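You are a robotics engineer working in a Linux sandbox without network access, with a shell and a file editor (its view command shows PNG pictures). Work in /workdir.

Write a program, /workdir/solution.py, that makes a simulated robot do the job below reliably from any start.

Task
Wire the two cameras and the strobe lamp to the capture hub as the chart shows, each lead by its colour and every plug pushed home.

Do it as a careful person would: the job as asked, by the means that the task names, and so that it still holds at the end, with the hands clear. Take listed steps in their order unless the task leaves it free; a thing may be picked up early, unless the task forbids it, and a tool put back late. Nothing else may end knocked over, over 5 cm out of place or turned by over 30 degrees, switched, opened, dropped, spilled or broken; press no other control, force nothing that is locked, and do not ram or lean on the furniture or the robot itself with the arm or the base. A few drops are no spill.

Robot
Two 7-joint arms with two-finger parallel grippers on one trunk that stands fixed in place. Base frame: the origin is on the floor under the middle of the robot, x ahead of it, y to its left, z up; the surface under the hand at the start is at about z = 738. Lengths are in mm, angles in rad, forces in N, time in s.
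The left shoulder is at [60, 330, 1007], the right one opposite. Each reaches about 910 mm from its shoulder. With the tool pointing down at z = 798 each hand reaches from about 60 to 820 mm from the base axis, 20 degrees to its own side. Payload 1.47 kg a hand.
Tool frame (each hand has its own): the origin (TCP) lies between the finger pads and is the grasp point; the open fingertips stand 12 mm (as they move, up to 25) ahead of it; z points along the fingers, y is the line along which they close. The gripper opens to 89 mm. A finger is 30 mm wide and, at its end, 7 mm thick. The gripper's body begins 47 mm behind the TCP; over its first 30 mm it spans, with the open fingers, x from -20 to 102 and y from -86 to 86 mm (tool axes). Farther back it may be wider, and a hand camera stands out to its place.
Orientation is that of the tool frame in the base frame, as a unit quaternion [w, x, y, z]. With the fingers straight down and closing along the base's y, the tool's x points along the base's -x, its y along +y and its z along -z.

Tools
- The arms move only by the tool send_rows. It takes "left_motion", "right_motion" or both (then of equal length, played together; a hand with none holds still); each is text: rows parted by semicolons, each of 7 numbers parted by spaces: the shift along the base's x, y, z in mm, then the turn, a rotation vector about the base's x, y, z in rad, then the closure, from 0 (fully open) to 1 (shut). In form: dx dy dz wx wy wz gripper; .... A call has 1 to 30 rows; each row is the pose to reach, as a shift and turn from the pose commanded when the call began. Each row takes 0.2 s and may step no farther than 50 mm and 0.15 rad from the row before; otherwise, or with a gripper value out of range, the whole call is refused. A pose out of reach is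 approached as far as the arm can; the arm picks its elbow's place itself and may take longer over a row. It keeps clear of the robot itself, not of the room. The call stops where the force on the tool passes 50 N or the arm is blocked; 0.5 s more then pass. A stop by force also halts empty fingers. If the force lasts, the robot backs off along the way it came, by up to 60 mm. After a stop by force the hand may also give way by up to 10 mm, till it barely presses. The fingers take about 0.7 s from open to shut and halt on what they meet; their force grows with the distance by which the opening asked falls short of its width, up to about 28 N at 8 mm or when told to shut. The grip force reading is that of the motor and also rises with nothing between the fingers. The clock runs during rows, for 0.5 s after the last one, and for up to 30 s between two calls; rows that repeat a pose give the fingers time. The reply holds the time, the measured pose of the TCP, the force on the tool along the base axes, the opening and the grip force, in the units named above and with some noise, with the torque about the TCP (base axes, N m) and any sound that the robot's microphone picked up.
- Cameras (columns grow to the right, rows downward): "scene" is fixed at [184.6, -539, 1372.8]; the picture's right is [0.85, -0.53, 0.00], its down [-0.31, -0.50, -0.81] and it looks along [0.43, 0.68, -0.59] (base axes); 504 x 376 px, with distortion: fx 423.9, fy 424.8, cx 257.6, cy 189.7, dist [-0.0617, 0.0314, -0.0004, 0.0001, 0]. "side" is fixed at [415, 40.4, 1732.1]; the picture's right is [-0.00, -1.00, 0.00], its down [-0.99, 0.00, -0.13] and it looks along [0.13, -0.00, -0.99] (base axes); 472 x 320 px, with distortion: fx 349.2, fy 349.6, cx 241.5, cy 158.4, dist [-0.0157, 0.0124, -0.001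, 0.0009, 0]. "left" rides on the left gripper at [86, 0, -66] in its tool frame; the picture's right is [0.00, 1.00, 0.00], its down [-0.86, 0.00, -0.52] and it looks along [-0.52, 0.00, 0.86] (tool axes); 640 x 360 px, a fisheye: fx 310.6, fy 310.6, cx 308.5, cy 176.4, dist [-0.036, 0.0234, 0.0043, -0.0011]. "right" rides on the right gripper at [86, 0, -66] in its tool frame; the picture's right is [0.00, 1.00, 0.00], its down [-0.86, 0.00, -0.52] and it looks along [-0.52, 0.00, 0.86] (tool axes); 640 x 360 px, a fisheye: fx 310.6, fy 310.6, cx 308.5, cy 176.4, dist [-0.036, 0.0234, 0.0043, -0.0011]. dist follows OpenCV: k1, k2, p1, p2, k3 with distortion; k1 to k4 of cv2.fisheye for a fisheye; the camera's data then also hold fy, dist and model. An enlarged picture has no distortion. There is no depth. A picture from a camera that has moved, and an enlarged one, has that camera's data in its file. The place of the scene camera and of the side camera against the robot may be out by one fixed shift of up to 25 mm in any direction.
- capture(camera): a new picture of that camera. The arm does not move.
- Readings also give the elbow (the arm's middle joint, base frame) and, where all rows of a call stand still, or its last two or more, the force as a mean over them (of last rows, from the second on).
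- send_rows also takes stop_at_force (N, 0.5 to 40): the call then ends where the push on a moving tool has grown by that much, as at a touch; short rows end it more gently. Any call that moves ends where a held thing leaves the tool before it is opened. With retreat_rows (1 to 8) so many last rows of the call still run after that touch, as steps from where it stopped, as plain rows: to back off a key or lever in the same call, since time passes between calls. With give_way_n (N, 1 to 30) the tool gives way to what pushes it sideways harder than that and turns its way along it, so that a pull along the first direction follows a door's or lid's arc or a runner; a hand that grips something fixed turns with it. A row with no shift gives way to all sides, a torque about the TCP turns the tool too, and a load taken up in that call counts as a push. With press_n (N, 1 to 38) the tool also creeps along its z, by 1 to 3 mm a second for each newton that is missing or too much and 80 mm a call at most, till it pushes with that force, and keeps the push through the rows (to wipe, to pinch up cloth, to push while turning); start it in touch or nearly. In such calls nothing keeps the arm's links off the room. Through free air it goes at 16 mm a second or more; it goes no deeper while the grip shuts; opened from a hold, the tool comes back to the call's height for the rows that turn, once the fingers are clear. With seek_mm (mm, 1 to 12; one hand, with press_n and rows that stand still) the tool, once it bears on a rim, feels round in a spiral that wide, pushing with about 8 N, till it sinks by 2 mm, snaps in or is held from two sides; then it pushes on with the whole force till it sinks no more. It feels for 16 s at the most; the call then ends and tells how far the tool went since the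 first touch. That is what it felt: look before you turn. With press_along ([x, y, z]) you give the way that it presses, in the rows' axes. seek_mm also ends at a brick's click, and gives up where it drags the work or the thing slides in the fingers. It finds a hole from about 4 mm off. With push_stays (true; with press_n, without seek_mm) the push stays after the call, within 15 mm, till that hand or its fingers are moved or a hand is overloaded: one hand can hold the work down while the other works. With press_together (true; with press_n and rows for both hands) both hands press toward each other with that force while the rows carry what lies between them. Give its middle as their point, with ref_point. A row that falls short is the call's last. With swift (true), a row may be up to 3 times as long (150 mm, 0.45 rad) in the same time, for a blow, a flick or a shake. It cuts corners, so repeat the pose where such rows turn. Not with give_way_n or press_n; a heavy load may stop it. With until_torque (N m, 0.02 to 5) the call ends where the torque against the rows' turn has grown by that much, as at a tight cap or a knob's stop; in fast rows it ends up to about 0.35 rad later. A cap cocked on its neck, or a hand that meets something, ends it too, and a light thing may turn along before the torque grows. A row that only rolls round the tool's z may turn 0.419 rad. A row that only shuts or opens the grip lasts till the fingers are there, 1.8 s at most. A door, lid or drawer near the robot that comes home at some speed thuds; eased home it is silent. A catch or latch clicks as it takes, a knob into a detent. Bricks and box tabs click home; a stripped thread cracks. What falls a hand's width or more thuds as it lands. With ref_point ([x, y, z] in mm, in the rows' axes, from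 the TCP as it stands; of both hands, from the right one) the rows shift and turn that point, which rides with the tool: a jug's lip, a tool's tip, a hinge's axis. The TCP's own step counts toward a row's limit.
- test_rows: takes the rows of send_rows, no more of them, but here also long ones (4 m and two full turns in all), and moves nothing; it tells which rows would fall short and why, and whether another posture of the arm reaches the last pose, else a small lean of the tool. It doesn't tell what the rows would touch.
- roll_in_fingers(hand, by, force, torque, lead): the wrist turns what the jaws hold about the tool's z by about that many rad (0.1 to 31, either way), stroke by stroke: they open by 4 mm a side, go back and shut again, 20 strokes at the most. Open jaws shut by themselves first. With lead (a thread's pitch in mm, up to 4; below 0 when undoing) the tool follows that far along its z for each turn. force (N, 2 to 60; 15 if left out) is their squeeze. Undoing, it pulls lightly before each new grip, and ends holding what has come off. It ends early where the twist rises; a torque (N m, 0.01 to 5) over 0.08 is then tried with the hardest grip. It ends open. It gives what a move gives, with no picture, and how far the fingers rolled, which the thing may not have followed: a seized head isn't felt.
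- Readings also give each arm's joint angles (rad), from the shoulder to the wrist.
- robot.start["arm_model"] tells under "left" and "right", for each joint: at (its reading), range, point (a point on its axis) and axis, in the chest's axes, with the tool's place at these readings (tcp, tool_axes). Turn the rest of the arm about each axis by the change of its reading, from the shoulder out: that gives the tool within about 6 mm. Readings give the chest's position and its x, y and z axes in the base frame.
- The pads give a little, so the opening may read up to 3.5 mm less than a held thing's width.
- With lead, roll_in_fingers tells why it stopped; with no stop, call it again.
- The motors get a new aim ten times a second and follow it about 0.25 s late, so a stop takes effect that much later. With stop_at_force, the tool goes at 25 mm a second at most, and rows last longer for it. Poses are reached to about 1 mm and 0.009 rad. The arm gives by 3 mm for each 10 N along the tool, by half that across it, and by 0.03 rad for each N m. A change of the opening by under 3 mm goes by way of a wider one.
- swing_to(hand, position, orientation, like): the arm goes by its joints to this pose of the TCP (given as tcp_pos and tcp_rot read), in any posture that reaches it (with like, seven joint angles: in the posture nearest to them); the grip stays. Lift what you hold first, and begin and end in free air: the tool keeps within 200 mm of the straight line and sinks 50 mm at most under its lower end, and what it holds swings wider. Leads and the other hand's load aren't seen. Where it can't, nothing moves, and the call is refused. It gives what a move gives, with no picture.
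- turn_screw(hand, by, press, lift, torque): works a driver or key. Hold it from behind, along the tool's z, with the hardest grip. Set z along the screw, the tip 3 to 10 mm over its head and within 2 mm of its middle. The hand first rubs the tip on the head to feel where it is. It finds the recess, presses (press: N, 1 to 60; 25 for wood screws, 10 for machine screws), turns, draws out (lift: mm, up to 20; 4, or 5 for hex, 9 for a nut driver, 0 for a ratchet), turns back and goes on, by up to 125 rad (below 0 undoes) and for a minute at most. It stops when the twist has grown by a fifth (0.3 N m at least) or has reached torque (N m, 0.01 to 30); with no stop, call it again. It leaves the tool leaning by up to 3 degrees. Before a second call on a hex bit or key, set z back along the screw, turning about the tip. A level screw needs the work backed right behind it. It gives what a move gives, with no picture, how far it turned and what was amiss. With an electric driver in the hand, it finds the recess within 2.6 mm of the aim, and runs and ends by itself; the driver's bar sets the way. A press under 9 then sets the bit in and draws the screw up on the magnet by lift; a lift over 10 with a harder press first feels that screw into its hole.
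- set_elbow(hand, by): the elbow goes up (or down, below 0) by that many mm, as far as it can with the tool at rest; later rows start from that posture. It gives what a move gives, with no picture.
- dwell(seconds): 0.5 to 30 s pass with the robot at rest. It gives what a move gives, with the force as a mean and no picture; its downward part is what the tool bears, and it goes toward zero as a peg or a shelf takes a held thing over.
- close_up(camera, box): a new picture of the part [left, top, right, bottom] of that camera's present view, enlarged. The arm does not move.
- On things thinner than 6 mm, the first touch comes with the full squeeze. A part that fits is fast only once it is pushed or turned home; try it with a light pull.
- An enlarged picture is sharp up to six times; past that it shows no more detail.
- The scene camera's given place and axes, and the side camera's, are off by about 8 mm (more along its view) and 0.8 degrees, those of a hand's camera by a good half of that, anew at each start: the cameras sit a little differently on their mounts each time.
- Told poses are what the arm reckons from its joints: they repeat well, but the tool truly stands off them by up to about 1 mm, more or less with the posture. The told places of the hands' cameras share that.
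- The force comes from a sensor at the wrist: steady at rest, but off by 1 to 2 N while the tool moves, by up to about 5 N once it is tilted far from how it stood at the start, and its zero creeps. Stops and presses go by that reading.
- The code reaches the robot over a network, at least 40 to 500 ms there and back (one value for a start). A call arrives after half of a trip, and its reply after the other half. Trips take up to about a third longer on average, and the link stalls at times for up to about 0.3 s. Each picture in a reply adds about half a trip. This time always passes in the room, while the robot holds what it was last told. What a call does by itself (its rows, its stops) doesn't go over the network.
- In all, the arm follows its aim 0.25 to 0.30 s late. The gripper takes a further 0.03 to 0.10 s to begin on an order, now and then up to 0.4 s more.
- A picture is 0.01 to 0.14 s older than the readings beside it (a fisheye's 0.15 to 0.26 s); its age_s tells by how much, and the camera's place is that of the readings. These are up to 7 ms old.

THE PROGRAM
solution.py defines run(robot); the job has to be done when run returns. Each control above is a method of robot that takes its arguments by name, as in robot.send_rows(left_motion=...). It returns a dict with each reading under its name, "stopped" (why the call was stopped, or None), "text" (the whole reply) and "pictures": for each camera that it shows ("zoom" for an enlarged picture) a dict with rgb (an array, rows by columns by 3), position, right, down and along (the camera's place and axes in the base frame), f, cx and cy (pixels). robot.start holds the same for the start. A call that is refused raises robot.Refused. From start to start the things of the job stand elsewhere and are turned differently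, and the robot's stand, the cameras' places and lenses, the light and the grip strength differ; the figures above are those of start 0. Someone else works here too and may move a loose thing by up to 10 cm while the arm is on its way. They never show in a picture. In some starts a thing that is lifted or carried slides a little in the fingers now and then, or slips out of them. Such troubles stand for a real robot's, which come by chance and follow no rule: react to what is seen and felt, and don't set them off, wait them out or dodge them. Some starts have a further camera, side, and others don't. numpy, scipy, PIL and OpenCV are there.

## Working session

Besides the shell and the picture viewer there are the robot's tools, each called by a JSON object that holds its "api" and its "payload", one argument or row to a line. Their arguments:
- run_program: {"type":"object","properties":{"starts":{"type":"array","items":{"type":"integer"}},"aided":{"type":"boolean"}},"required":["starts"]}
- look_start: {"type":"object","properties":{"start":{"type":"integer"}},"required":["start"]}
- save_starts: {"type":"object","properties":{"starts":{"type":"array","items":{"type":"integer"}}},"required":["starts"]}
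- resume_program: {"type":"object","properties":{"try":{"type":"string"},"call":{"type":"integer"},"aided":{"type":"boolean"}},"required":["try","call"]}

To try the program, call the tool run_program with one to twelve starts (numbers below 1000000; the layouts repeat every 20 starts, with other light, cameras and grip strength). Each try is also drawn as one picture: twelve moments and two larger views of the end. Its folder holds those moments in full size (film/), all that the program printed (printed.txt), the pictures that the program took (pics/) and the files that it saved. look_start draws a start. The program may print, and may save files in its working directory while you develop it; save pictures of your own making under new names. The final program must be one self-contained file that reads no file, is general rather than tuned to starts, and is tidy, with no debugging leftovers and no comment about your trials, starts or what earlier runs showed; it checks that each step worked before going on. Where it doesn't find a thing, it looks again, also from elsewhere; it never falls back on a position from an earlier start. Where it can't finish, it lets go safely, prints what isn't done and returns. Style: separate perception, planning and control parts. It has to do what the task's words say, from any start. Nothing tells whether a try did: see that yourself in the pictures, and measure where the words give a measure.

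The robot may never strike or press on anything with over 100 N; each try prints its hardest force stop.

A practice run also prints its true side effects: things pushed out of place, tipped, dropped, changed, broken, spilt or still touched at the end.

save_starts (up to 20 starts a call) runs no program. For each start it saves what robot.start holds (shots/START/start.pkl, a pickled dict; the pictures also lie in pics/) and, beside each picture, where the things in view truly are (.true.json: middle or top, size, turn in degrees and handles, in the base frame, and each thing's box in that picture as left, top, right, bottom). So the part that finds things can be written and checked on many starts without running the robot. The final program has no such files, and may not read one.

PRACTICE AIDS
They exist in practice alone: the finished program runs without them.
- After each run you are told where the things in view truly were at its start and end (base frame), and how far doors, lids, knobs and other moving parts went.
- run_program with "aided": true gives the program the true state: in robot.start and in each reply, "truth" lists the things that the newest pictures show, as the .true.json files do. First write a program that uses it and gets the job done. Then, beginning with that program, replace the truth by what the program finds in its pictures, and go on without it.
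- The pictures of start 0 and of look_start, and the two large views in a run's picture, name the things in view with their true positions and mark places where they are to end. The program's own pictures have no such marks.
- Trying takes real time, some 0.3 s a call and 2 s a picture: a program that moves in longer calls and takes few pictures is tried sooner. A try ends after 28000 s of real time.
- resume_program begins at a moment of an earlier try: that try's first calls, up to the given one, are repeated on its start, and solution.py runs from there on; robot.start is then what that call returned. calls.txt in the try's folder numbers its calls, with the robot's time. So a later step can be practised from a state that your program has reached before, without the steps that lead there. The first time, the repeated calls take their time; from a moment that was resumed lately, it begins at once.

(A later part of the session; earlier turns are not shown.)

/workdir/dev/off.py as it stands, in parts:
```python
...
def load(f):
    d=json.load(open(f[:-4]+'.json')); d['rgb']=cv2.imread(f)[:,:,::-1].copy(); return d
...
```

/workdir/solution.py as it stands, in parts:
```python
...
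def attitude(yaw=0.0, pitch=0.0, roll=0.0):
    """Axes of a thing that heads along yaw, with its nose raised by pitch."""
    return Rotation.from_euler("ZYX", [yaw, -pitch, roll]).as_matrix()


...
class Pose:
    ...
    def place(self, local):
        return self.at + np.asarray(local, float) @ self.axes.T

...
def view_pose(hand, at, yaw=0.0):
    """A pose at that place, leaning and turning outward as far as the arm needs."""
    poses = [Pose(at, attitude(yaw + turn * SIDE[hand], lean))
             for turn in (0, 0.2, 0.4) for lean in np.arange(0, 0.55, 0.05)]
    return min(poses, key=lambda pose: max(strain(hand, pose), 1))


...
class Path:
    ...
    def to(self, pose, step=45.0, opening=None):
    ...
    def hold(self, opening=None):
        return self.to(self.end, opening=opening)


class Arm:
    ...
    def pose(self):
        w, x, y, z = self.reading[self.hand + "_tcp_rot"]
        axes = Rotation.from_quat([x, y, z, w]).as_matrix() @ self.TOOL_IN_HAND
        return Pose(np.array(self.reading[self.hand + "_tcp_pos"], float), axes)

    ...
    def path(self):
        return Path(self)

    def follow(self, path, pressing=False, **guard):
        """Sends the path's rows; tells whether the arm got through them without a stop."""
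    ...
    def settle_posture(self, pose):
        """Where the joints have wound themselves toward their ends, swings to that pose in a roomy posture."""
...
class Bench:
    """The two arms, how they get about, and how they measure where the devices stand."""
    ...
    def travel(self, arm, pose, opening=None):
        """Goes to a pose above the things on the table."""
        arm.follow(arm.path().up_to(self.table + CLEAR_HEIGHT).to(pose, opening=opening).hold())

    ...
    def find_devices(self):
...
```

View /workdir/tmp/m.png

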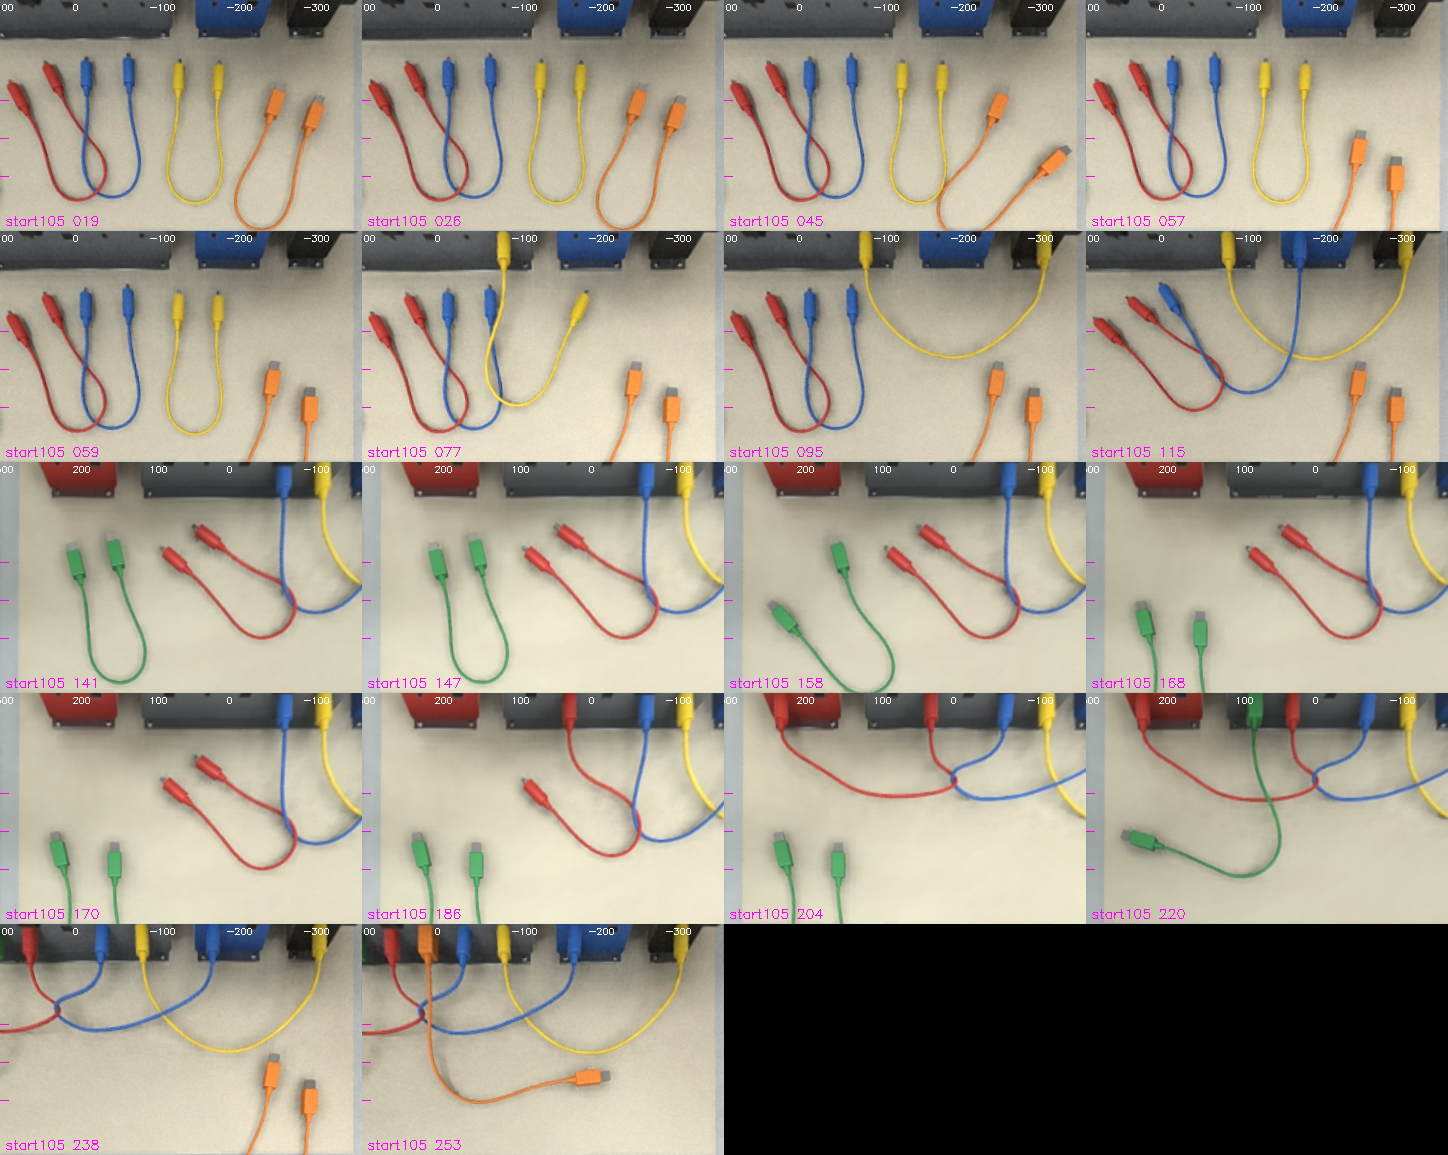

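View /workdir/runs/019_start105/film.png

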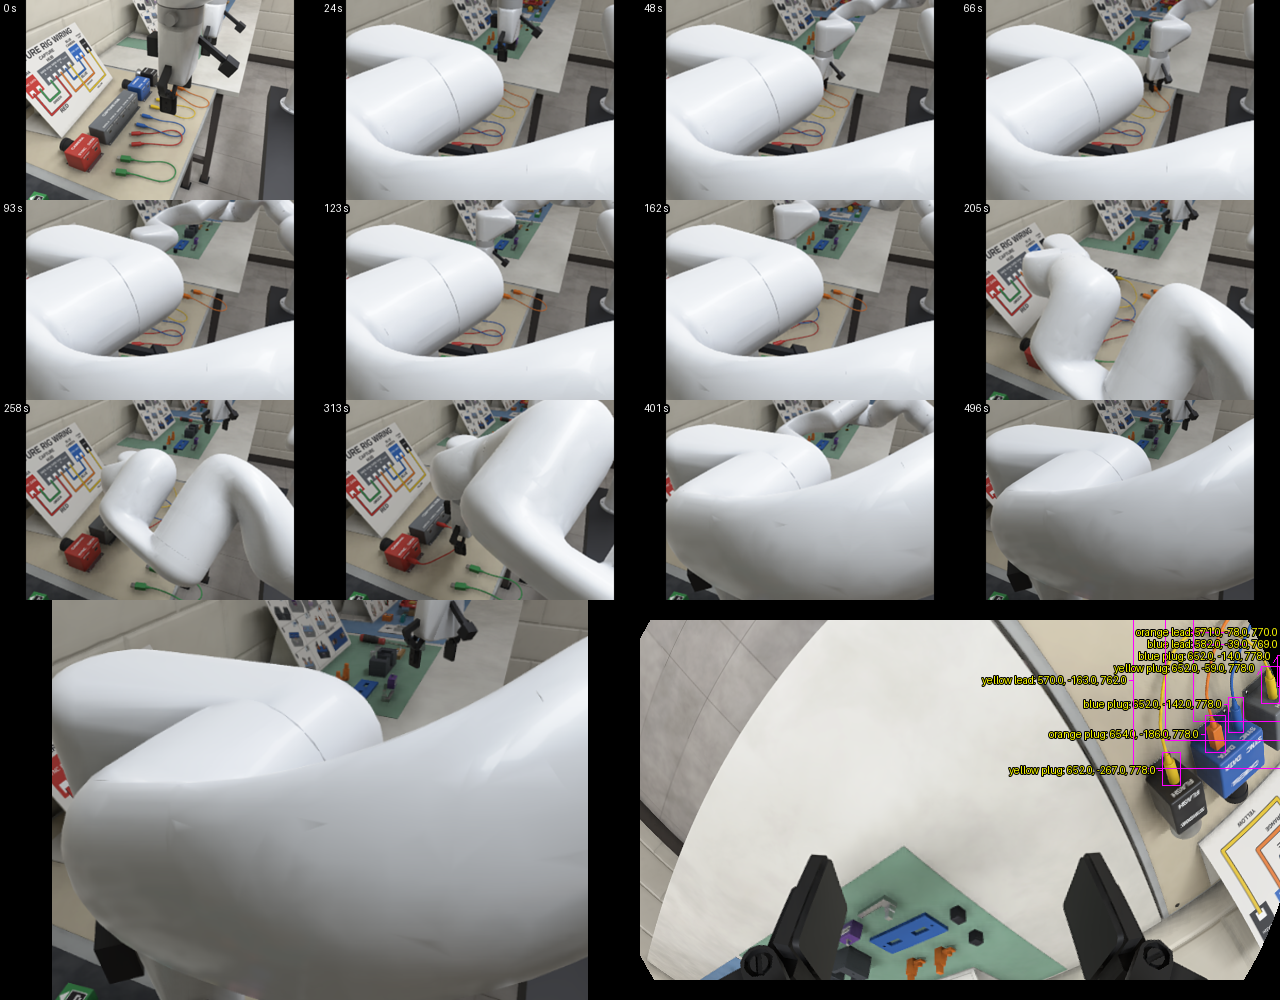

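```bash
cd /workdir/dev; python3 ortho.py 019_start114@1:5 019_start119@1,2,3,6,7,8,-4,-3 019_start109@10:14; cd ../runs; for r in 019_start119 019_start110 019_start116; do echo $r; grep -E "^ carried|^swing" $r/log.txt | sed -E 's/^ carried (True|False) [0-9.]+ \[[^]]*\]/c/' | tr '\n' ' '; echo; done
```

```text
019_start119
swing left [ 0.1 -0.2 -0.4  2.2 -0.1  1.1 -2.6] [-1.9  0.9  2.   2.2 -0.8  1.5 -2. ] swing right [ 1.1 -0.7 -1.1  2.2 -0.6  1.3 -2.2] [-1.9  0.9  2.   2.2 -0.8  1.5 -2. ] c [-0.5  0.7  1.   1.9 -0.7  0.9 -2.3] c [-1.   0.7  1.   2.  -0.7  0.9 -2.7] c [-2.8 -0.4  2.9  2.   0.1  0.7 -3.1] c [-0.4  0.8  0.9  1.8 -0.7  0.9 -2.3] c [-0.1  1.1  1.1  1.5 -1.   1.2 -2. ] c [-0.6  0.9  1.1  1.9 -0.9  1.1 -2.2] c [-0.2  0.9  1.   1.6 -0.9  1.1 -2.1] c [-0.5  0.9  1.1  1.8 -0.9  1.  -2.2] c [-0.3  0.8  0.9  1.8 -0.7  1.  -2.2] c [-3.  -0.4  3.1  2.1  0.   0.7 -3.1] 
019_start110
swing left [ 0.3 -0.3 -0.6  2.2 -0.2  1.1 -2.6] [-1.9  0.9  2.   2.2 -0.8  1.5 -2. ] swing right [ 1.  -0.6 -1.1  2.2 -0.5  1.3 -2.3] [-1.9  0.9  2.   2.2 -0.8  1.5 -2. ] c [-0.2  1.   1.   1.6 -0.9  1.1 -2.1] c [-0.7  0.8  1.1  2.  -0.9  1.  -2.4] c [-0.4  0.8  1.   1.8 -0.8  1.  -2.2] c [ 0.   0.9  0.8  1.4 -0.8  1.1 -2.1] c [-0.6  1.   1.2  1.8 -1.   1.1 -2.1] c [-1.   0.9  1.2  2.  -1.   1.1 -2.4] c [-0.7  0.9  1.2  1.9 -1.   1.  -2.2] c [-0.9  0.8  1.2  2.  -0.9  1.  -2.4] swing right [-0.8 -0.2  1.3  2.   0.2  1.2 -2.7] [-1.2  0.2  1.9  2.  -0.2  1.2 -2.4] c [ 0.2  1.   0.8  1.3 -0.7  1.1 -2.1] swing right [-0.7 -0.2  1.2  2.   0.2  1.2 -2.7] [-1.2  0.2  1.9  2.  -0.2  1.2 -2.4] c [-2.2 -0.6  2.6  1.9  0.4  0.8 -3.1] 
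019_start116
swing left [ 0.2 -0.2 -0.4  2.2 -0.1  1.1 -2.6] [-1.9  0.9  2.   2.2 -0.8  1.5 -2. ] swing right [-1.6 -0.7  1.1  2.2  0.6  1.3  3.1] [-1.9  0.9  2.   2.2 -0.8  1.5 -2. ] c [-0.6  0.8  1.1  1.9 -0.9  1.  -2.3] c [-1.1  0.8  1.1  2.  -0.9  1.  -2.6] c [-0.9  0.9  1.2  2.  -1.   1.1 -2.3] c [-0.5  0.9  1.1  1.8 -0.9  1.  -2.2] c [-0.1  1.   1.   1.5 -0.9  1.2 -2.1] c [-0.6  0.8  1.1  1.9 -0.9  1.  -2.2] c [-0.2  0.9  0.9  1.6 -0.8  1.1 -2.1] c [-0.4  0.8  1.   1.8 -0.8  1.  -2.2] c [-0.3  0.9  1.   1.7 -0.9  1.  -2.2] c [-2.9 -0.4  3.   2.1  0.1  0.7 -3.1] 
```

View /workdir/tmp/m.png

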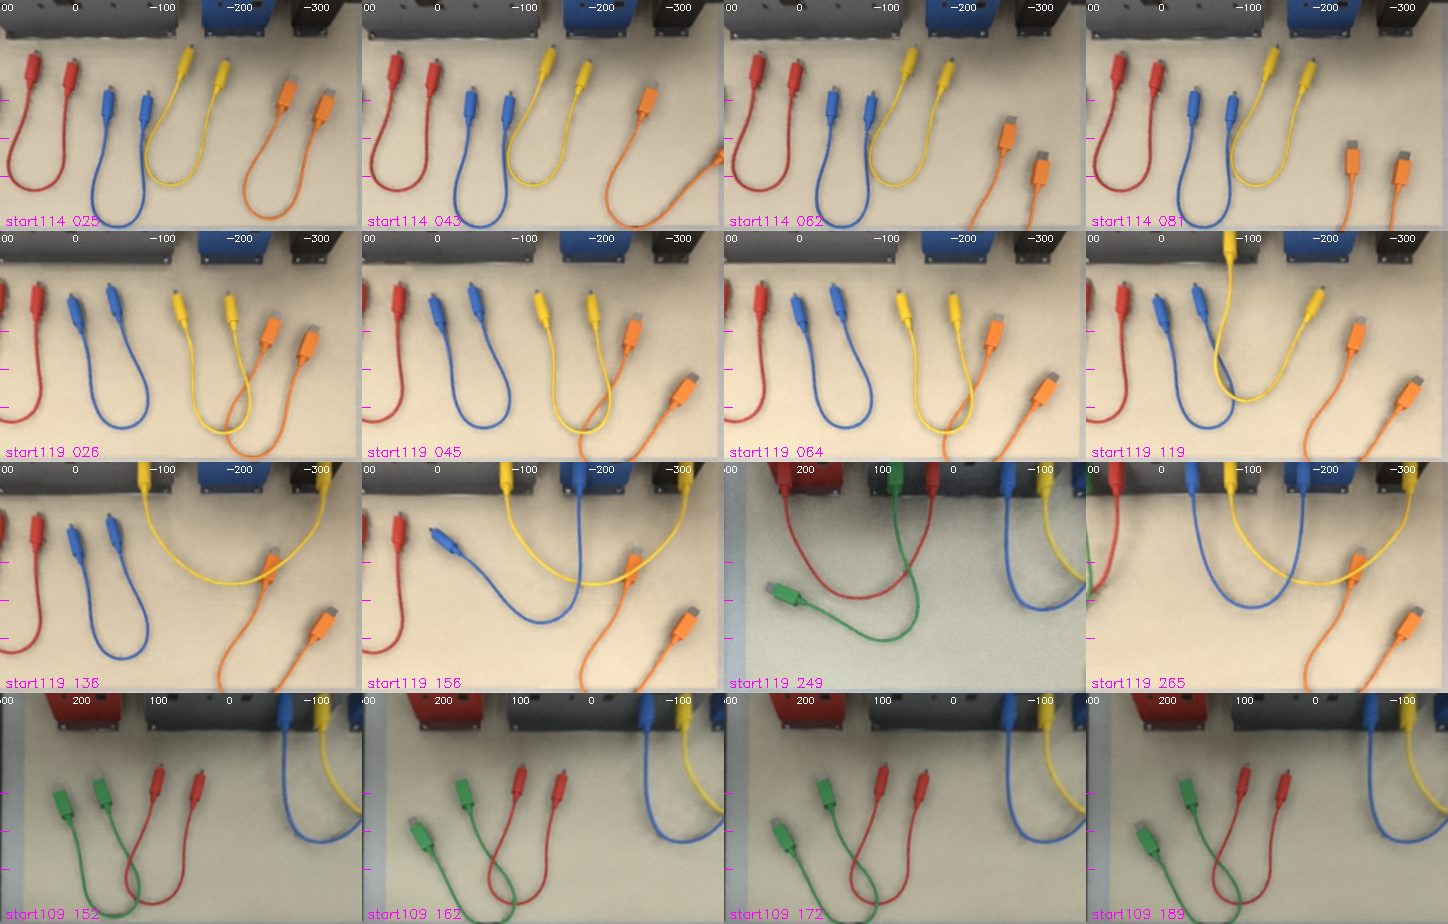

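```bash
cd /workdir; python3 - <<'EOF'
import pickle,glob,numpy as np
np.set_printoptions(suppress=True,precision=3,linewidth=200)
s=pickle.load(open(sorted(glob.glob('shots/*/start.pkl'))[0],'rb'))
m=s['arm_model']
print(m.keys()); 
r=m['right']
print(r if not isinstance(r,dict) else {k:(v if k not in('joints',) else '...') for k,v in r.items()})
if isinstance(r,dict) and 'joints' in r:
    for j in r['joints']: print(j)
EOF
ls dev/g*.py; sed -n 1,47p dev/g2.py; cd runs; for r in 018_* 019_*; do echo -n "$r "; grep -E "^ carried" $r/log.txt | sed -E 's/^ carried (True|False) [0-9.]+ \[[^]]*\]//' | awk '{gsub(/[\[\]]/," "); if ($2<0.3 || $7<-2.9) printf "%d:%s ", NR, $0}'; echo; done
```

```text
dict_keys(['left', 'right'])
{'at': [1.02067, -0.35273, -0.33964, 1.9525, -0.11537, 1.52263, -2.43613], 'range': [[-3.05433, 3.05433], [-2.02458, 2.05949], [-3.05433, 3.05433], [-0.05236, 3.15905], [-3.05433, 3.05433], [-1.65806, 3.10669], [-3.05433, 3.05433]], 'point': [[60.0, -330.0, 0.0], [60.0, -330.0, 0.0], [7.1, -416.3, 275.0], [46.3, -385.8, 292.1], [315.2, -168.3, 352.7], [315.2, -168.3, 352.7], [373.1, -118.9, 255.8]], 'axis': [[0.0, 0.0, 1.0], [-0.8524, 0.5228, 0.0], [-0.1806, -0.2944, 0.9385], [-0.6403, 0.7594, 0.115], [0.7601, 0.6481, -0.0474], [-0.6488, 0.761, 0.0], [0.0007, 0.0005, -1.0]], 'slides': [False, False, False, False, False, False, False], 'tcp': [373.2, -118.8, 106.0], 'tool_axes': [[-1.0, -0.0005, -0.0007], [-0.0005, 1.0, 0.0005], [0.0007, 0.0005, -1.0]]}
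dev/g1.py
dev/g2.py
dev/g3.py
dev/g4.py
dev/g5.py
dev/g6.py
from vis0 import *
P='/workdir/runs/004_start0/pics/'
fs=sorted(glob.glob(P+'*_zoom.png'))
def rim(kind,n=64,w=13.8,h=10.3,d=7.2):
    if kind=='o':
        t=np.arange(n)*2*np.pi/n; return np.c_[np.cos(t),np.sin(t)]*d/2, np.c_[np.cos(t),np.sin(t)]
    s=np.linspace(-0.8,0.8,n//4); o=np.ones_like(s)
    return (np.vstack([np.c_[s*w/2,o*h/2],np.c_[s*w/2,-o*h/2],np.c_[o*w/2,s*h/2],np.c_[-o*w/2,s*h/2]]),
            np.vstack([np.c_[0*o,o],np.c_[0*o,-o],np.c_[o,0*o],np.c_[-o,0*o]]))
def patch(v,c,half=14,res=0.1):
    g=np.arange(-half,half+res/2,res); Y,Z=np.meshgrid(g,g)
    return v.warp(np.stack([c[0]+0*Y,c[1]+Y,c[2]+Z],-1))
def fit(v,c,kind):
    res=0.1; im=patch(v,c).astype(np.float32).min(2)
    r=cv2.GaussianBlur(im,(0,0),2)-cv2.GaussianBlur(im,(0,0),5)
    pts,nr=rim(kind); T=np.zeros((161,161),np.float32)
    for p in pts: T[int(round(80+p[1]/res)),int(round(80+p[0]/res))]=1
    sc=cv2.matchTemplate(np.clip(r,-5,5),T,cv2.TM_CCORR)/len(pts)
    j,i=np.unravel_index(sc.argmax(),sc.shape); off=(np.array([i,j])-60)*res
    ts=np.linspace(-0.8,0.8,33)
    q=(pts+off)[:,None]+nr[:,None]*ts[None,:,None]
    pr=ndi.map_coordinates(r,[q[...,1]/res+140,q[...,0]/res+140],order=1)
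    t=ts[pr.argmax(1)]
    A=np.c_[nr,np.abs(nr)] if kind=='s' else np.c_[nr,np.ones(len(nr))]
    x=np.linalg.lstsq(A,t,rcond=None)[0]
    return off+x[:2],x[2:],sc.max(),np.std(t-A@x)
ports={'R':[('bS','o',[668.3,-95,776.8]),('bD','s',[668.3,-138.7,776.8]),('hF','o',[668.3,-10,776.8])],
 'L':[('rD','s',[667,251.6,779.8]),('rS','o',[667,295.5,779.8]),('hDA','s',[667,167,779.8]),('hSA','o',[667,123,779.8])]}
tiles=[]
for hand,ff in (('R',fs[:9]),('L',fs[9:])):
    obs=[];views=[View(load(f)) for f in ff]
    for i,v in enumerate(views):
        for j,(n,k,c) in enumerate(ports[hand]):
            c=np.array(c); uv=v.proj(c)
            if uv.min()<35 or uv.max()>605: continue
            off,sz,sc,sd=fit(v,c,k); print(hand,i,n,off.round(2),sz.round(2),round(sc,1),round(sd,2))
            tiles.append(patch(v,c+[0,*off],10,0.1)[:200,:200])
            if sc>2 and sd<0.2: obs.append((i,j,v.proj(c+[0,*off])))
    def res(x):
        for v in views: v.set(x[:6])
        return np.concatenate([views[i].proj(x[6+3*j:9+3*j])-u for i,j,u in obs])
    r=least_squares(res,np.r_[np.zeros(6),np.ravel([p[2] for p in ports[hand]])],x_scale='jac')
    print(hand,r.x[:3].round(2),np.degrees(r.x[3:6]).round(2),r.x[6:].reshape(-1,3).round(2),'rms',np.sqrt(np.mean(r.fun**2)))
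    print(np.c_[[o[:2] for o in obs],r.fun.reshape(-1,2).round(2)])
    cov=np.linalg.pinv(r.jac.T@r.jac)*np.mean(r.fun**2); print(np.sqrt(np.diag(cov)).round(3))
while len(tiles)%10: tiles.append(tiles[0]*0)
cv2.imwrite('../tmp/m2.png',np.vstack([np.hstack(tiles[i:i+10]) for i in range(0,len(tiles),10)])[:,:,::-1])
018_start12 10:  -2.8 -0.5  3.   1.8  0.1  0.8 -3.1  
018_start3 
019_start105 
019_start108 10:  -2.5 -0.5  2.7  2.   0.3  0.7 -3.1  
019_start109 
019_start110 10:  -2.2 -0.6  2.6  1.9  0.4  0.8 -3.1  
019_start111 
019_start113 9:  -2.2 -0.9  2.7  1.3  0.4  1.  -2.7  10:  -2.3 -0.5  2.7  1.9  0.3  0.8 -3.   
019_start114 10:  -2.2 -0.6  2.6  1.9  0.4  0.8 -3.1  
019_start115 
019_start116 10:  -2.9 -0.4  3.   2.1  0.1  0.7 -3.1  
019_start117 
019_start118 
019_start119 3:  -2.8 -0.4  2.9  2.   0.1  0.7 -3.1  10:  -3.  -0.4  3.1  2.1  0.   0.7 -3.1  
```

```bash
cd /workdir/runs/019_start119; sed -n 262,284p calls.txt | cut -c1-200; sed -n 1,30p ../../dev/explib.py
```

```text
262 494.4 s close_up
263 496.3 s send_rows
264 499.7 s send_rows
265 500.8 s send_rows
266 511.1 s send_rows
267 511.3 s close_up
268 514.5 s send_rows
269 515.8 s send_rows
270 516.0 s close_up
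271 519.6 s send_rows
272 520.7 s send_rows
273 522.0 s send_rows
274 523.9 s send_rows
275 525.4 s send_rows
276 525.5 s close_up
277 526.7 s send_rows
278 526.9 s close_up
279 528.4 s send_rows
280 528.5 s close_up
281 530.0 s send_rows
282 530.2 s close_up
283 531.9 s send_rows
284 532.1 s close_up
import numpy as np, time, pickle, os
from scipy.spatial.transform import Rotation as Rot
DOWN = np.diag([-1.,1,-1])
def tool(yaw=0,pitch=0,roll=0):
    return Rot.from_euler('z',yaw).as_matrix()@Rot.from_euler('y',-pitch).as_matrix()@Rot.from_euler('x',roll).as_matrix()@DOWN
class Arm:
    def __init__(s,robot,hand):
        s.r=robot; s.h=hand; s.last=robot.start; s.g=0
    def pose(s):
        q=s.last[s.h+'_tcp_rot']
        return np.array(s.last[s.h+'_tcp_pos']),Rot.from_quat([*q[1:],q[0]]).as_matrix()
    def rows(s,p,R,step=40,hold=0):
        p0,R0=s.pose(); d=np.array(p)-p0; w=Rot.from_matrix(R@R0.T).as_rotvec()
        n=int(max(np.linalg.norm(d)/step,np.linalg.norm(w)/0.13))+1
        return ';'.join(' '.join('%.4f'%v for v in [*(d*min(k,n)/n),*(w*min(k,n)/n),s.g]) for k in range(1,n+1+hold))
    def send(s,rows,**kw):
        s.last=r=s.r.send_rows(**{s.h+'_motion':rows},**kw); h=s.h
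        extra=[l for l in r['text'].split('\n') if not l.startswith(('left','right','chest','time'))]
        print('  ->',r[h+'_tcp_pos'],r[h+'_tcp_rot'],'F',r[h+'_ft_force'],'T',r[h+'_torque'],'w',r[h+'_gripper_width'],r[h+'_grip_force'],'stop',r['stopped'],'t',r['time'],extra)
        return r
    def move(s,p,R,g=None,step=40,hold=0,**kw):
        if g is not None: s.g=g
        print('move',np.round(p,1),kw,end='')
        return s.send(s.rows(p,R,step,hold),**kw)
    def shift(s,d,n=1,hold=0,g=None,**kw):
        if g is not None: s.g=g
        print('shift',d,kw,end='')
        return s.send(';'.join(' '.join('%.4f'%v for v in [*(np.array(d)*min(k,n)/n),0,0,0,s.g]) for k in range(1,n+1+hold)),**kw)
    def cu(s,box): return s.r.close_up(camera=s.h,box=box)['pictures']['zoom']
    def cap(s): return s.r.capture(camera=s.h)['pictures'][s.h]
```

```bash
cd /workdir/dev; cat > x4.py <<'EOF'

def run(robot):
    bench = Bench(robot)
    bench.find_devices()
    arm = bench.arms["right"]
    row = bench.row
    def show(tag):
        print(tag, np.array(arm.reading["right_joint angles"]), np.array(arm.reading["right_elbow"]).round(), (arm.pose.at - arm.aim.at).round(1))
    def elbow(by):
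        arm.reading = robot.set_elbow(hand="right", by=by); arm.aim = arm.pose; show(f" elbow{by}")
    def go(x, y, yaw, z=70, step=45):
        arm.follow(arm.path().to(Pose(row.place([x, y, z]), attitude(np.radians(yaw))), step).hold()); show(f" go {x} {y} {yaw}")
    for variant in range(3):
        print("variant", variant)
        bench.travel(arm, view_pose("right", row.place([-180, -150, 222.0])))
        arm.settle_posture(arm.aim); show(" survey")
        go(-168, -185, -85)
        if variant == 1: elbow(-80)
        if variant == 2:
            go(-168, -185, -40); elbow(-150); go(-168, -185, 0); elbow(-150)
        else:
            go(-130, -185, -57, step=25); go(-95, -185, -28, step=25)
        go(-60, -185, 0, step=25); go(-60, -217, 0, step=25)
        if variant == 0:
            elbow(-100); elbow(100)
EOF
sh build.sh dbg.py x4.py 2>&1 | tail -1; cat build.sh; tail -3 ../solution.py
```

```text
1421 ../solution.py
cd /workdir/dev; cat p1_base.py p2_see.py p3_plan.py p4_act.py $@ > ../solution.py; python3 -m py_compile ../solution.py && wc -l ../solution.py
        go(-60, -185, 0, step=25); go(-60, -217, 0, step=25)
        if variant == 0:
            elbow(-100); elbow(100)
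```

{"api": "run_program", "payload": {
  "starts": [119]
}}

```text
start 119: the program ran to its end; ended at 55 s after 27 calls; force stops 0; side effects: none; picture: runs/020_start119/film.png
truly, at the start (base frame, mm): red lead middle [459.0, 23.0, 743.0]; red plug middle [559.0, 39.0, 747.0], turned -96.0 degrees; red plug middle [554.0, -13.0, 747.0], turned -96.0 degrees; green lead middle [463.0, 138.0, 743.0]; green plug middle [563.0, 163.0, 747.0], turned -91.0 degrees; green plug middle [562.0, 111.0, 747.0], turned -91.0 degrees; blue lead middle [452.0, -113.0, 743.0]; blue plug middle [539.0, -63.0, 747.0], turned -75.0 degrees; blue plug middle [553.0, -112.0, 747.0], turned -75.0 degrees; orange lead middle [413.0, -302.0, 743.0]; orange plug middle [514.0, -314.0, 747.0], turned -111.0 degrees; orange plug middle [497.0, -362.0, 747.0], turned -111.0 degrees; yellow lead middle [446.0, -247.0, 745.0]; yellow plug middle [544.0, -197.0, 747.0], turned -74.0 degrees; yellow plug middle [542.0, -263.0, 747.0], turned -81.0 degrees; marker block middle [514.0, 305.0, 752.0], turned -96.0 degrees
truly, at the end (base frame, mm): red lead middle [459.0, 23.0, 743.0]; red plug middle [559.0, 39.0, 747.0], turned -96.0 degrees; red plug middle [554.0, -13.0, 747.0], turned -96.0 degrees; green lead middle [463.0, 138.0, 743.0]; green plug middle [563.0, 163.0, 747.0], turned -91.0 degrees; green plug middle [562.0, 111.0, 747.0], turned -91.0 degrees; blue lead middle [452.0, -113.0, 743.0]; blue plug middle [539.0, -63.0, 747.0], turned -75.0 degrees; blue plug middle [553.0, -112.0, 747.0], turned -75.0 degrees; orange lead middle [413.0, -302.0, 743.0]; orange plug middle [514.0, -314.0, 747.0], turned -111.0 degrees; orange plug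 middle [497.0, -362.0, 747.0], turned -111.0 degrees; yellow lead middle [446.0, -247.0, 745.0]; yellow plug middle [544.0, -197.0, 747.0], turned -74.0 degrees; yellow plug middle [542.0, -263.0, 747.0], turned -81.0 degrees; marker block middle [459.0, 405.0, 752.0], turned -6.0 degrees
variant 0
 survey [-1.4  0.8  2.   2.2 -0.7  1.5 -2.3] [ 137. -516. 1226.] [ 0.1  0.6 -0.2]
 go -168 -185 -85 [-1.4  0.4  1.6  2.4 -0.6  0.8 -1. ] [ 128. -439. 1276.] [ 0.5 -0.2 -0.4]
 go -130 -185 -57 [-1.2  0.6  1.4  2.3 -0.7  0.9 -1.5] [ 164. -462. 1252.] [ 0.2  0.8 -0.4]
 go -95 -185 -28 [-1.1  0.7  1.4  2.1 -0.8  1.  -1.9] [ 196. -482. 1224.] [ 0.5  0.2 -0.6]
 go -60 -185 0 [-1.   0.8  1.3  2.  -0.9  1.1 -2.4] [ 225. -489. 1197.] [0.7 0.6 0. ]
 go -60 -217 0 [-1.1  0.8  1.4  2.  -0.9  1.1 -2.4] [ 212. -501. 1198.] [ 0.1  0.5 -0.3]
 elbow-100 [-1.1  1.3  1.6  2.  -1.3  1.5 -2.3] [ 231. -556. 1099.] [0. 0. 0.]
 elbow100 [-1.1  0.8  1.4  2.  -0.9  1.1 -2.4] [ 212. -503. 1196.] [0. 0. 0.]
variant 1
 survey [-1.5  0.7  2.1  2.2 -0.6  1.4 -2.3] [ 122. -504. 1240.] [-0.4  0.2 -0.2]
 go -168 -185 -85 [-1.5  0.3  1.7  2.4 -0.4  0.8 -1.1] [ 119. -408. 1288.] [ 0.1 -0.1  0.3]
 elbow-80 [-1.4  0.8  1.7  2.4 -1.   1.1 -0.8] [ 152. -527. 1211.] [0. 0. 0.]
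 go -130 -185 -57 [-1.2  0.9  1.6  2.2 -1.   1.2 -1.3] [ 184. -530. 1189.] [ 0.2 -0.1 -0.1]
 go -95 -185 -28 [-1.1  1.   1.5  2.1 -1.1  1.3 -1.8] [ 212. -532. 1164.] [-0.1  0.1  0. ]
 go -60 -185 0 [-1.   1.1  1.5  2.  -1.1  1.3 -2.3] [ 237. -528. 1141.] [ 0.1  0.2 -0.2]
 go -60 -217 0 [-1.1  1.1  1.5  2.  -1.1  1.3 -2.3] [ 221. -540. 1142.] [-0.5  0.2 -0.2]
variant 2
 survey [-1.3  1.   2.   2.2 -0.8  1.6 -2.2] [ 160. -537. 1196.] [-0.5  0.4  0.2]
 go -168 -185 -85 [-1.4  0.7  1.6  2.4 -0.8  1.  -0.8] [ 143. -499. 1238.] [ 0.1 -0.5  0.1]
 go -168 -185 -40 [-1.4  0.8  1.7  2.4 -1.   1.1 -1.5] [ 153. -532. 1205.] [ 0.1 -0.1  0.1]
 elbow-150 [-1.3  1.4  1.8  2.3 -1.3  1.6 -1.4] [ 194. -592. 1054.] [0. 0. 0.]
 go -168 -185 0 [-1.3  1.5  1.8  2.3 -1.4  1.7 -2. ] [ 199. -591. 1042.] [ 0.2 -0.1 -0.3]
 elbow-150 [-1.1  2.1  2.   2.3 -1.7  2.2 -2. ] [ 234. -542.  891.] [0. 0. 0.]
 go -60 -185 0 [-0.9  1.7  1.9  1.9 -1.6  1.9 -2.2] [ 271. -538.  977.] [-0.1 -0.4 -0.4]
 go -60 -217 0 [-1.   1.7  1.9  2.  -1.6  1.9 -2.2] [ 256. -552.  974.] [ 0.2 -0.1 -0.4]
```

```bash
cd /workdir/runs; python3 - <<'EOF'
import re,glob,numpy as np
np.set_printoptions(suppress=True,precision=1,linewidth=200)
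def nums(s): return [float(x) for x in re.findall(r'-?\d+\.?\d*',s)]
D={}
for f in sorted(glob.glob('01[89]_*/log.txt')):
    R=[]
    for l in open(f):
        if l.startswith('rig'): R.append(l.split()[1][0]+' '+str(nums(l)[-4:]))
        if l.startswith(' study'): name=l[7:].split(' : ')[0]
        if l.startswith(' held'): h=nums(l); first=True
        if l.startswith(' guarded') and len(h)==12:
            g=nums(l); D.setdefault(name,[]).append([h[3],h[5],h[7],h[10],h[11],*g[:6]])
    print(f.split('/')[0],R)
print('heldx heldz pitch socky sockz | gap -y -z | F')
for k,v in D.items():
    v=np.array(v); print(f'{k:18s}',len(v),np.median(v,0),v.std(0))
EOF
```

```text
018_start12 ['r [668.3, -20.0, 777.5, 0.07]', 'l [667.8, -20.0, 777.7, -0.21]']
018_start3 ['r [719.1, 77.3, 777.8, 0.07]', 'l [720.4, 80.1, 777.7, 0.13]']
019_start105 ['r [667.5, 29.1, 777.7, 0.54]', 'l [668.4, 28.4, 778.8, -0.23]']
019_start108 ['r [619.0, 29.9, 777.1, 0.38]', 'l [618.7, 29.6, 777.8, -0.17]']
019_start109 ['r [567.9, 30.8, 777.6, 0.09]', 'l [567.9, 29.2, 777.4, -0.28]']
019_start110 ['r [618.6, 80.8, 777.3, -0.14]', 'l [617.0, 79.7, 777.9, -0.45]']
019_start111 ['r [667.2, 30.6, 776.8, 0.36]', 'l [669.1, 29.9, 777.9, -0.19]']
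019_start113 ['r [618.8, 81.5, 777.7, 0.23]', 'l [618.6, 79.2, 777.7, -0.04]']
019_start114 ['r [617.4, 79.3, 777.6, 0.17]', 'l [618.1, 80.7, 777.0, 0.21]']
019_start115 ['r [669.1, 30.3, 778.0, 0.01]', 'l [669.3, 29.8, 777.6, 0.1]']
019_start116 ['r [618.6, -70.6, 777.6, -0.04]', 'l [619.2, -69.8, 777.4, -0.07]']
019_start117 ['r [668.9, 80.8, 777.7, 0.03]', 'l [669.3, 79.6, 777.7, -0.0]']
019_start118 ['r [717.6, -18.8, 778.1, 0.16]', 'l [717.9, -19.4, 777.8, -0.07]']
019_start119 ['r [618.2, -70.0, 777.8, 0.16]', 'l [616.8, -69.9, 777.5, -0.35]']
heldx heldz pitch socky sockz | gap -y -z | F
hub FLASH          14 [ 21.5 -18.2   1.9   0.2   0.3   3.    0.    0.1 -10.1  -3.6   3.4] [0.7 0.5 1.4 0.4 0.3 0.4 0.2 0.4 1.  1.1 0.8]
strobe FLASH       15 [ 20.4 -17.7   0.5   1.3   0.    2.6   0.   -0.5  -0.3  -0.1   0.2] [0.7 0.6 1.1 0.5 0.5 2.6 0.2 0.4 6.2 1.1 2.3]
blue camera SYNC   14 [ 21.7 -18.8   1.4   0.1   0.1   2.9   0.5   0.3  -9.5  -2.8   3.8] [1.7 0.7 2.7 0.5 0.3 0.6 0.5 0.4 3.6 1.5 1.9]
hub SYNC B         14 [ 21.1 -18.1   1.1   0.2   0.3   3.4  -0.1   0.1 -10.2  -3.8   3.5] [0.8 1.1 1.8 0.4 0.4 0.2 0.2 0.2 2.8 1.4 1.2]
red camera SYNC    14 [ 20.6 -17.9   0.1   0.    0.1   2.5   0.2  -0.3  -8.6   0.8   2.8] [1.3 0.6 0.6 0.3 0.2 0.5 0.5 0.4 6.2 1.4 2.4]
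hub SYNC A         14 [ 21.6 -18.4   1.4   0.1   0.3   3.    0.1   0.1 -10.4   3.5   3.3] [0.8 0.5 0.9 0.3 0.4 0.5 0.1 0.3 1.2 0.7 0.7]
hub DATA A         14 [ 21.8 -18.6   1.1   0.1   0.3   3.2   0.2   0.3 -10.3   3.1   3.7] [0.9 0.4 1.1 0.2 0.4 0.5 0.2 0.2 3.8 1.2 1.5]
red camera DATA    14 [ 21.9 -18.4   0.8   0.1   0.3   3.4   0.2   0.1 -11.2   2.5   3.9] [0.9 0.3 0.5 0.3 0.3 0.4 0.2 0.3 0.9 0.6 0.7]
hub DATA B         14 [ 21.3 -18.3   0.6   0.    0.2   3.6  -0.2   0.1 -10.2  -4.3   3.4] [1.3 1.1 1.9 0.4 0.4 0.5 0.2 0.3 3.7 1.4 1.5]
blue camera DATA   15 [ 21.9 -18.2   0.9   0.1   0.    3.4   0.   -0.1 -10.3  -1.6   3.3] [0.9 0.5 0.5 0.4 0.4 2.2 0.6 0.5 5.6 1.3 2.4]
```

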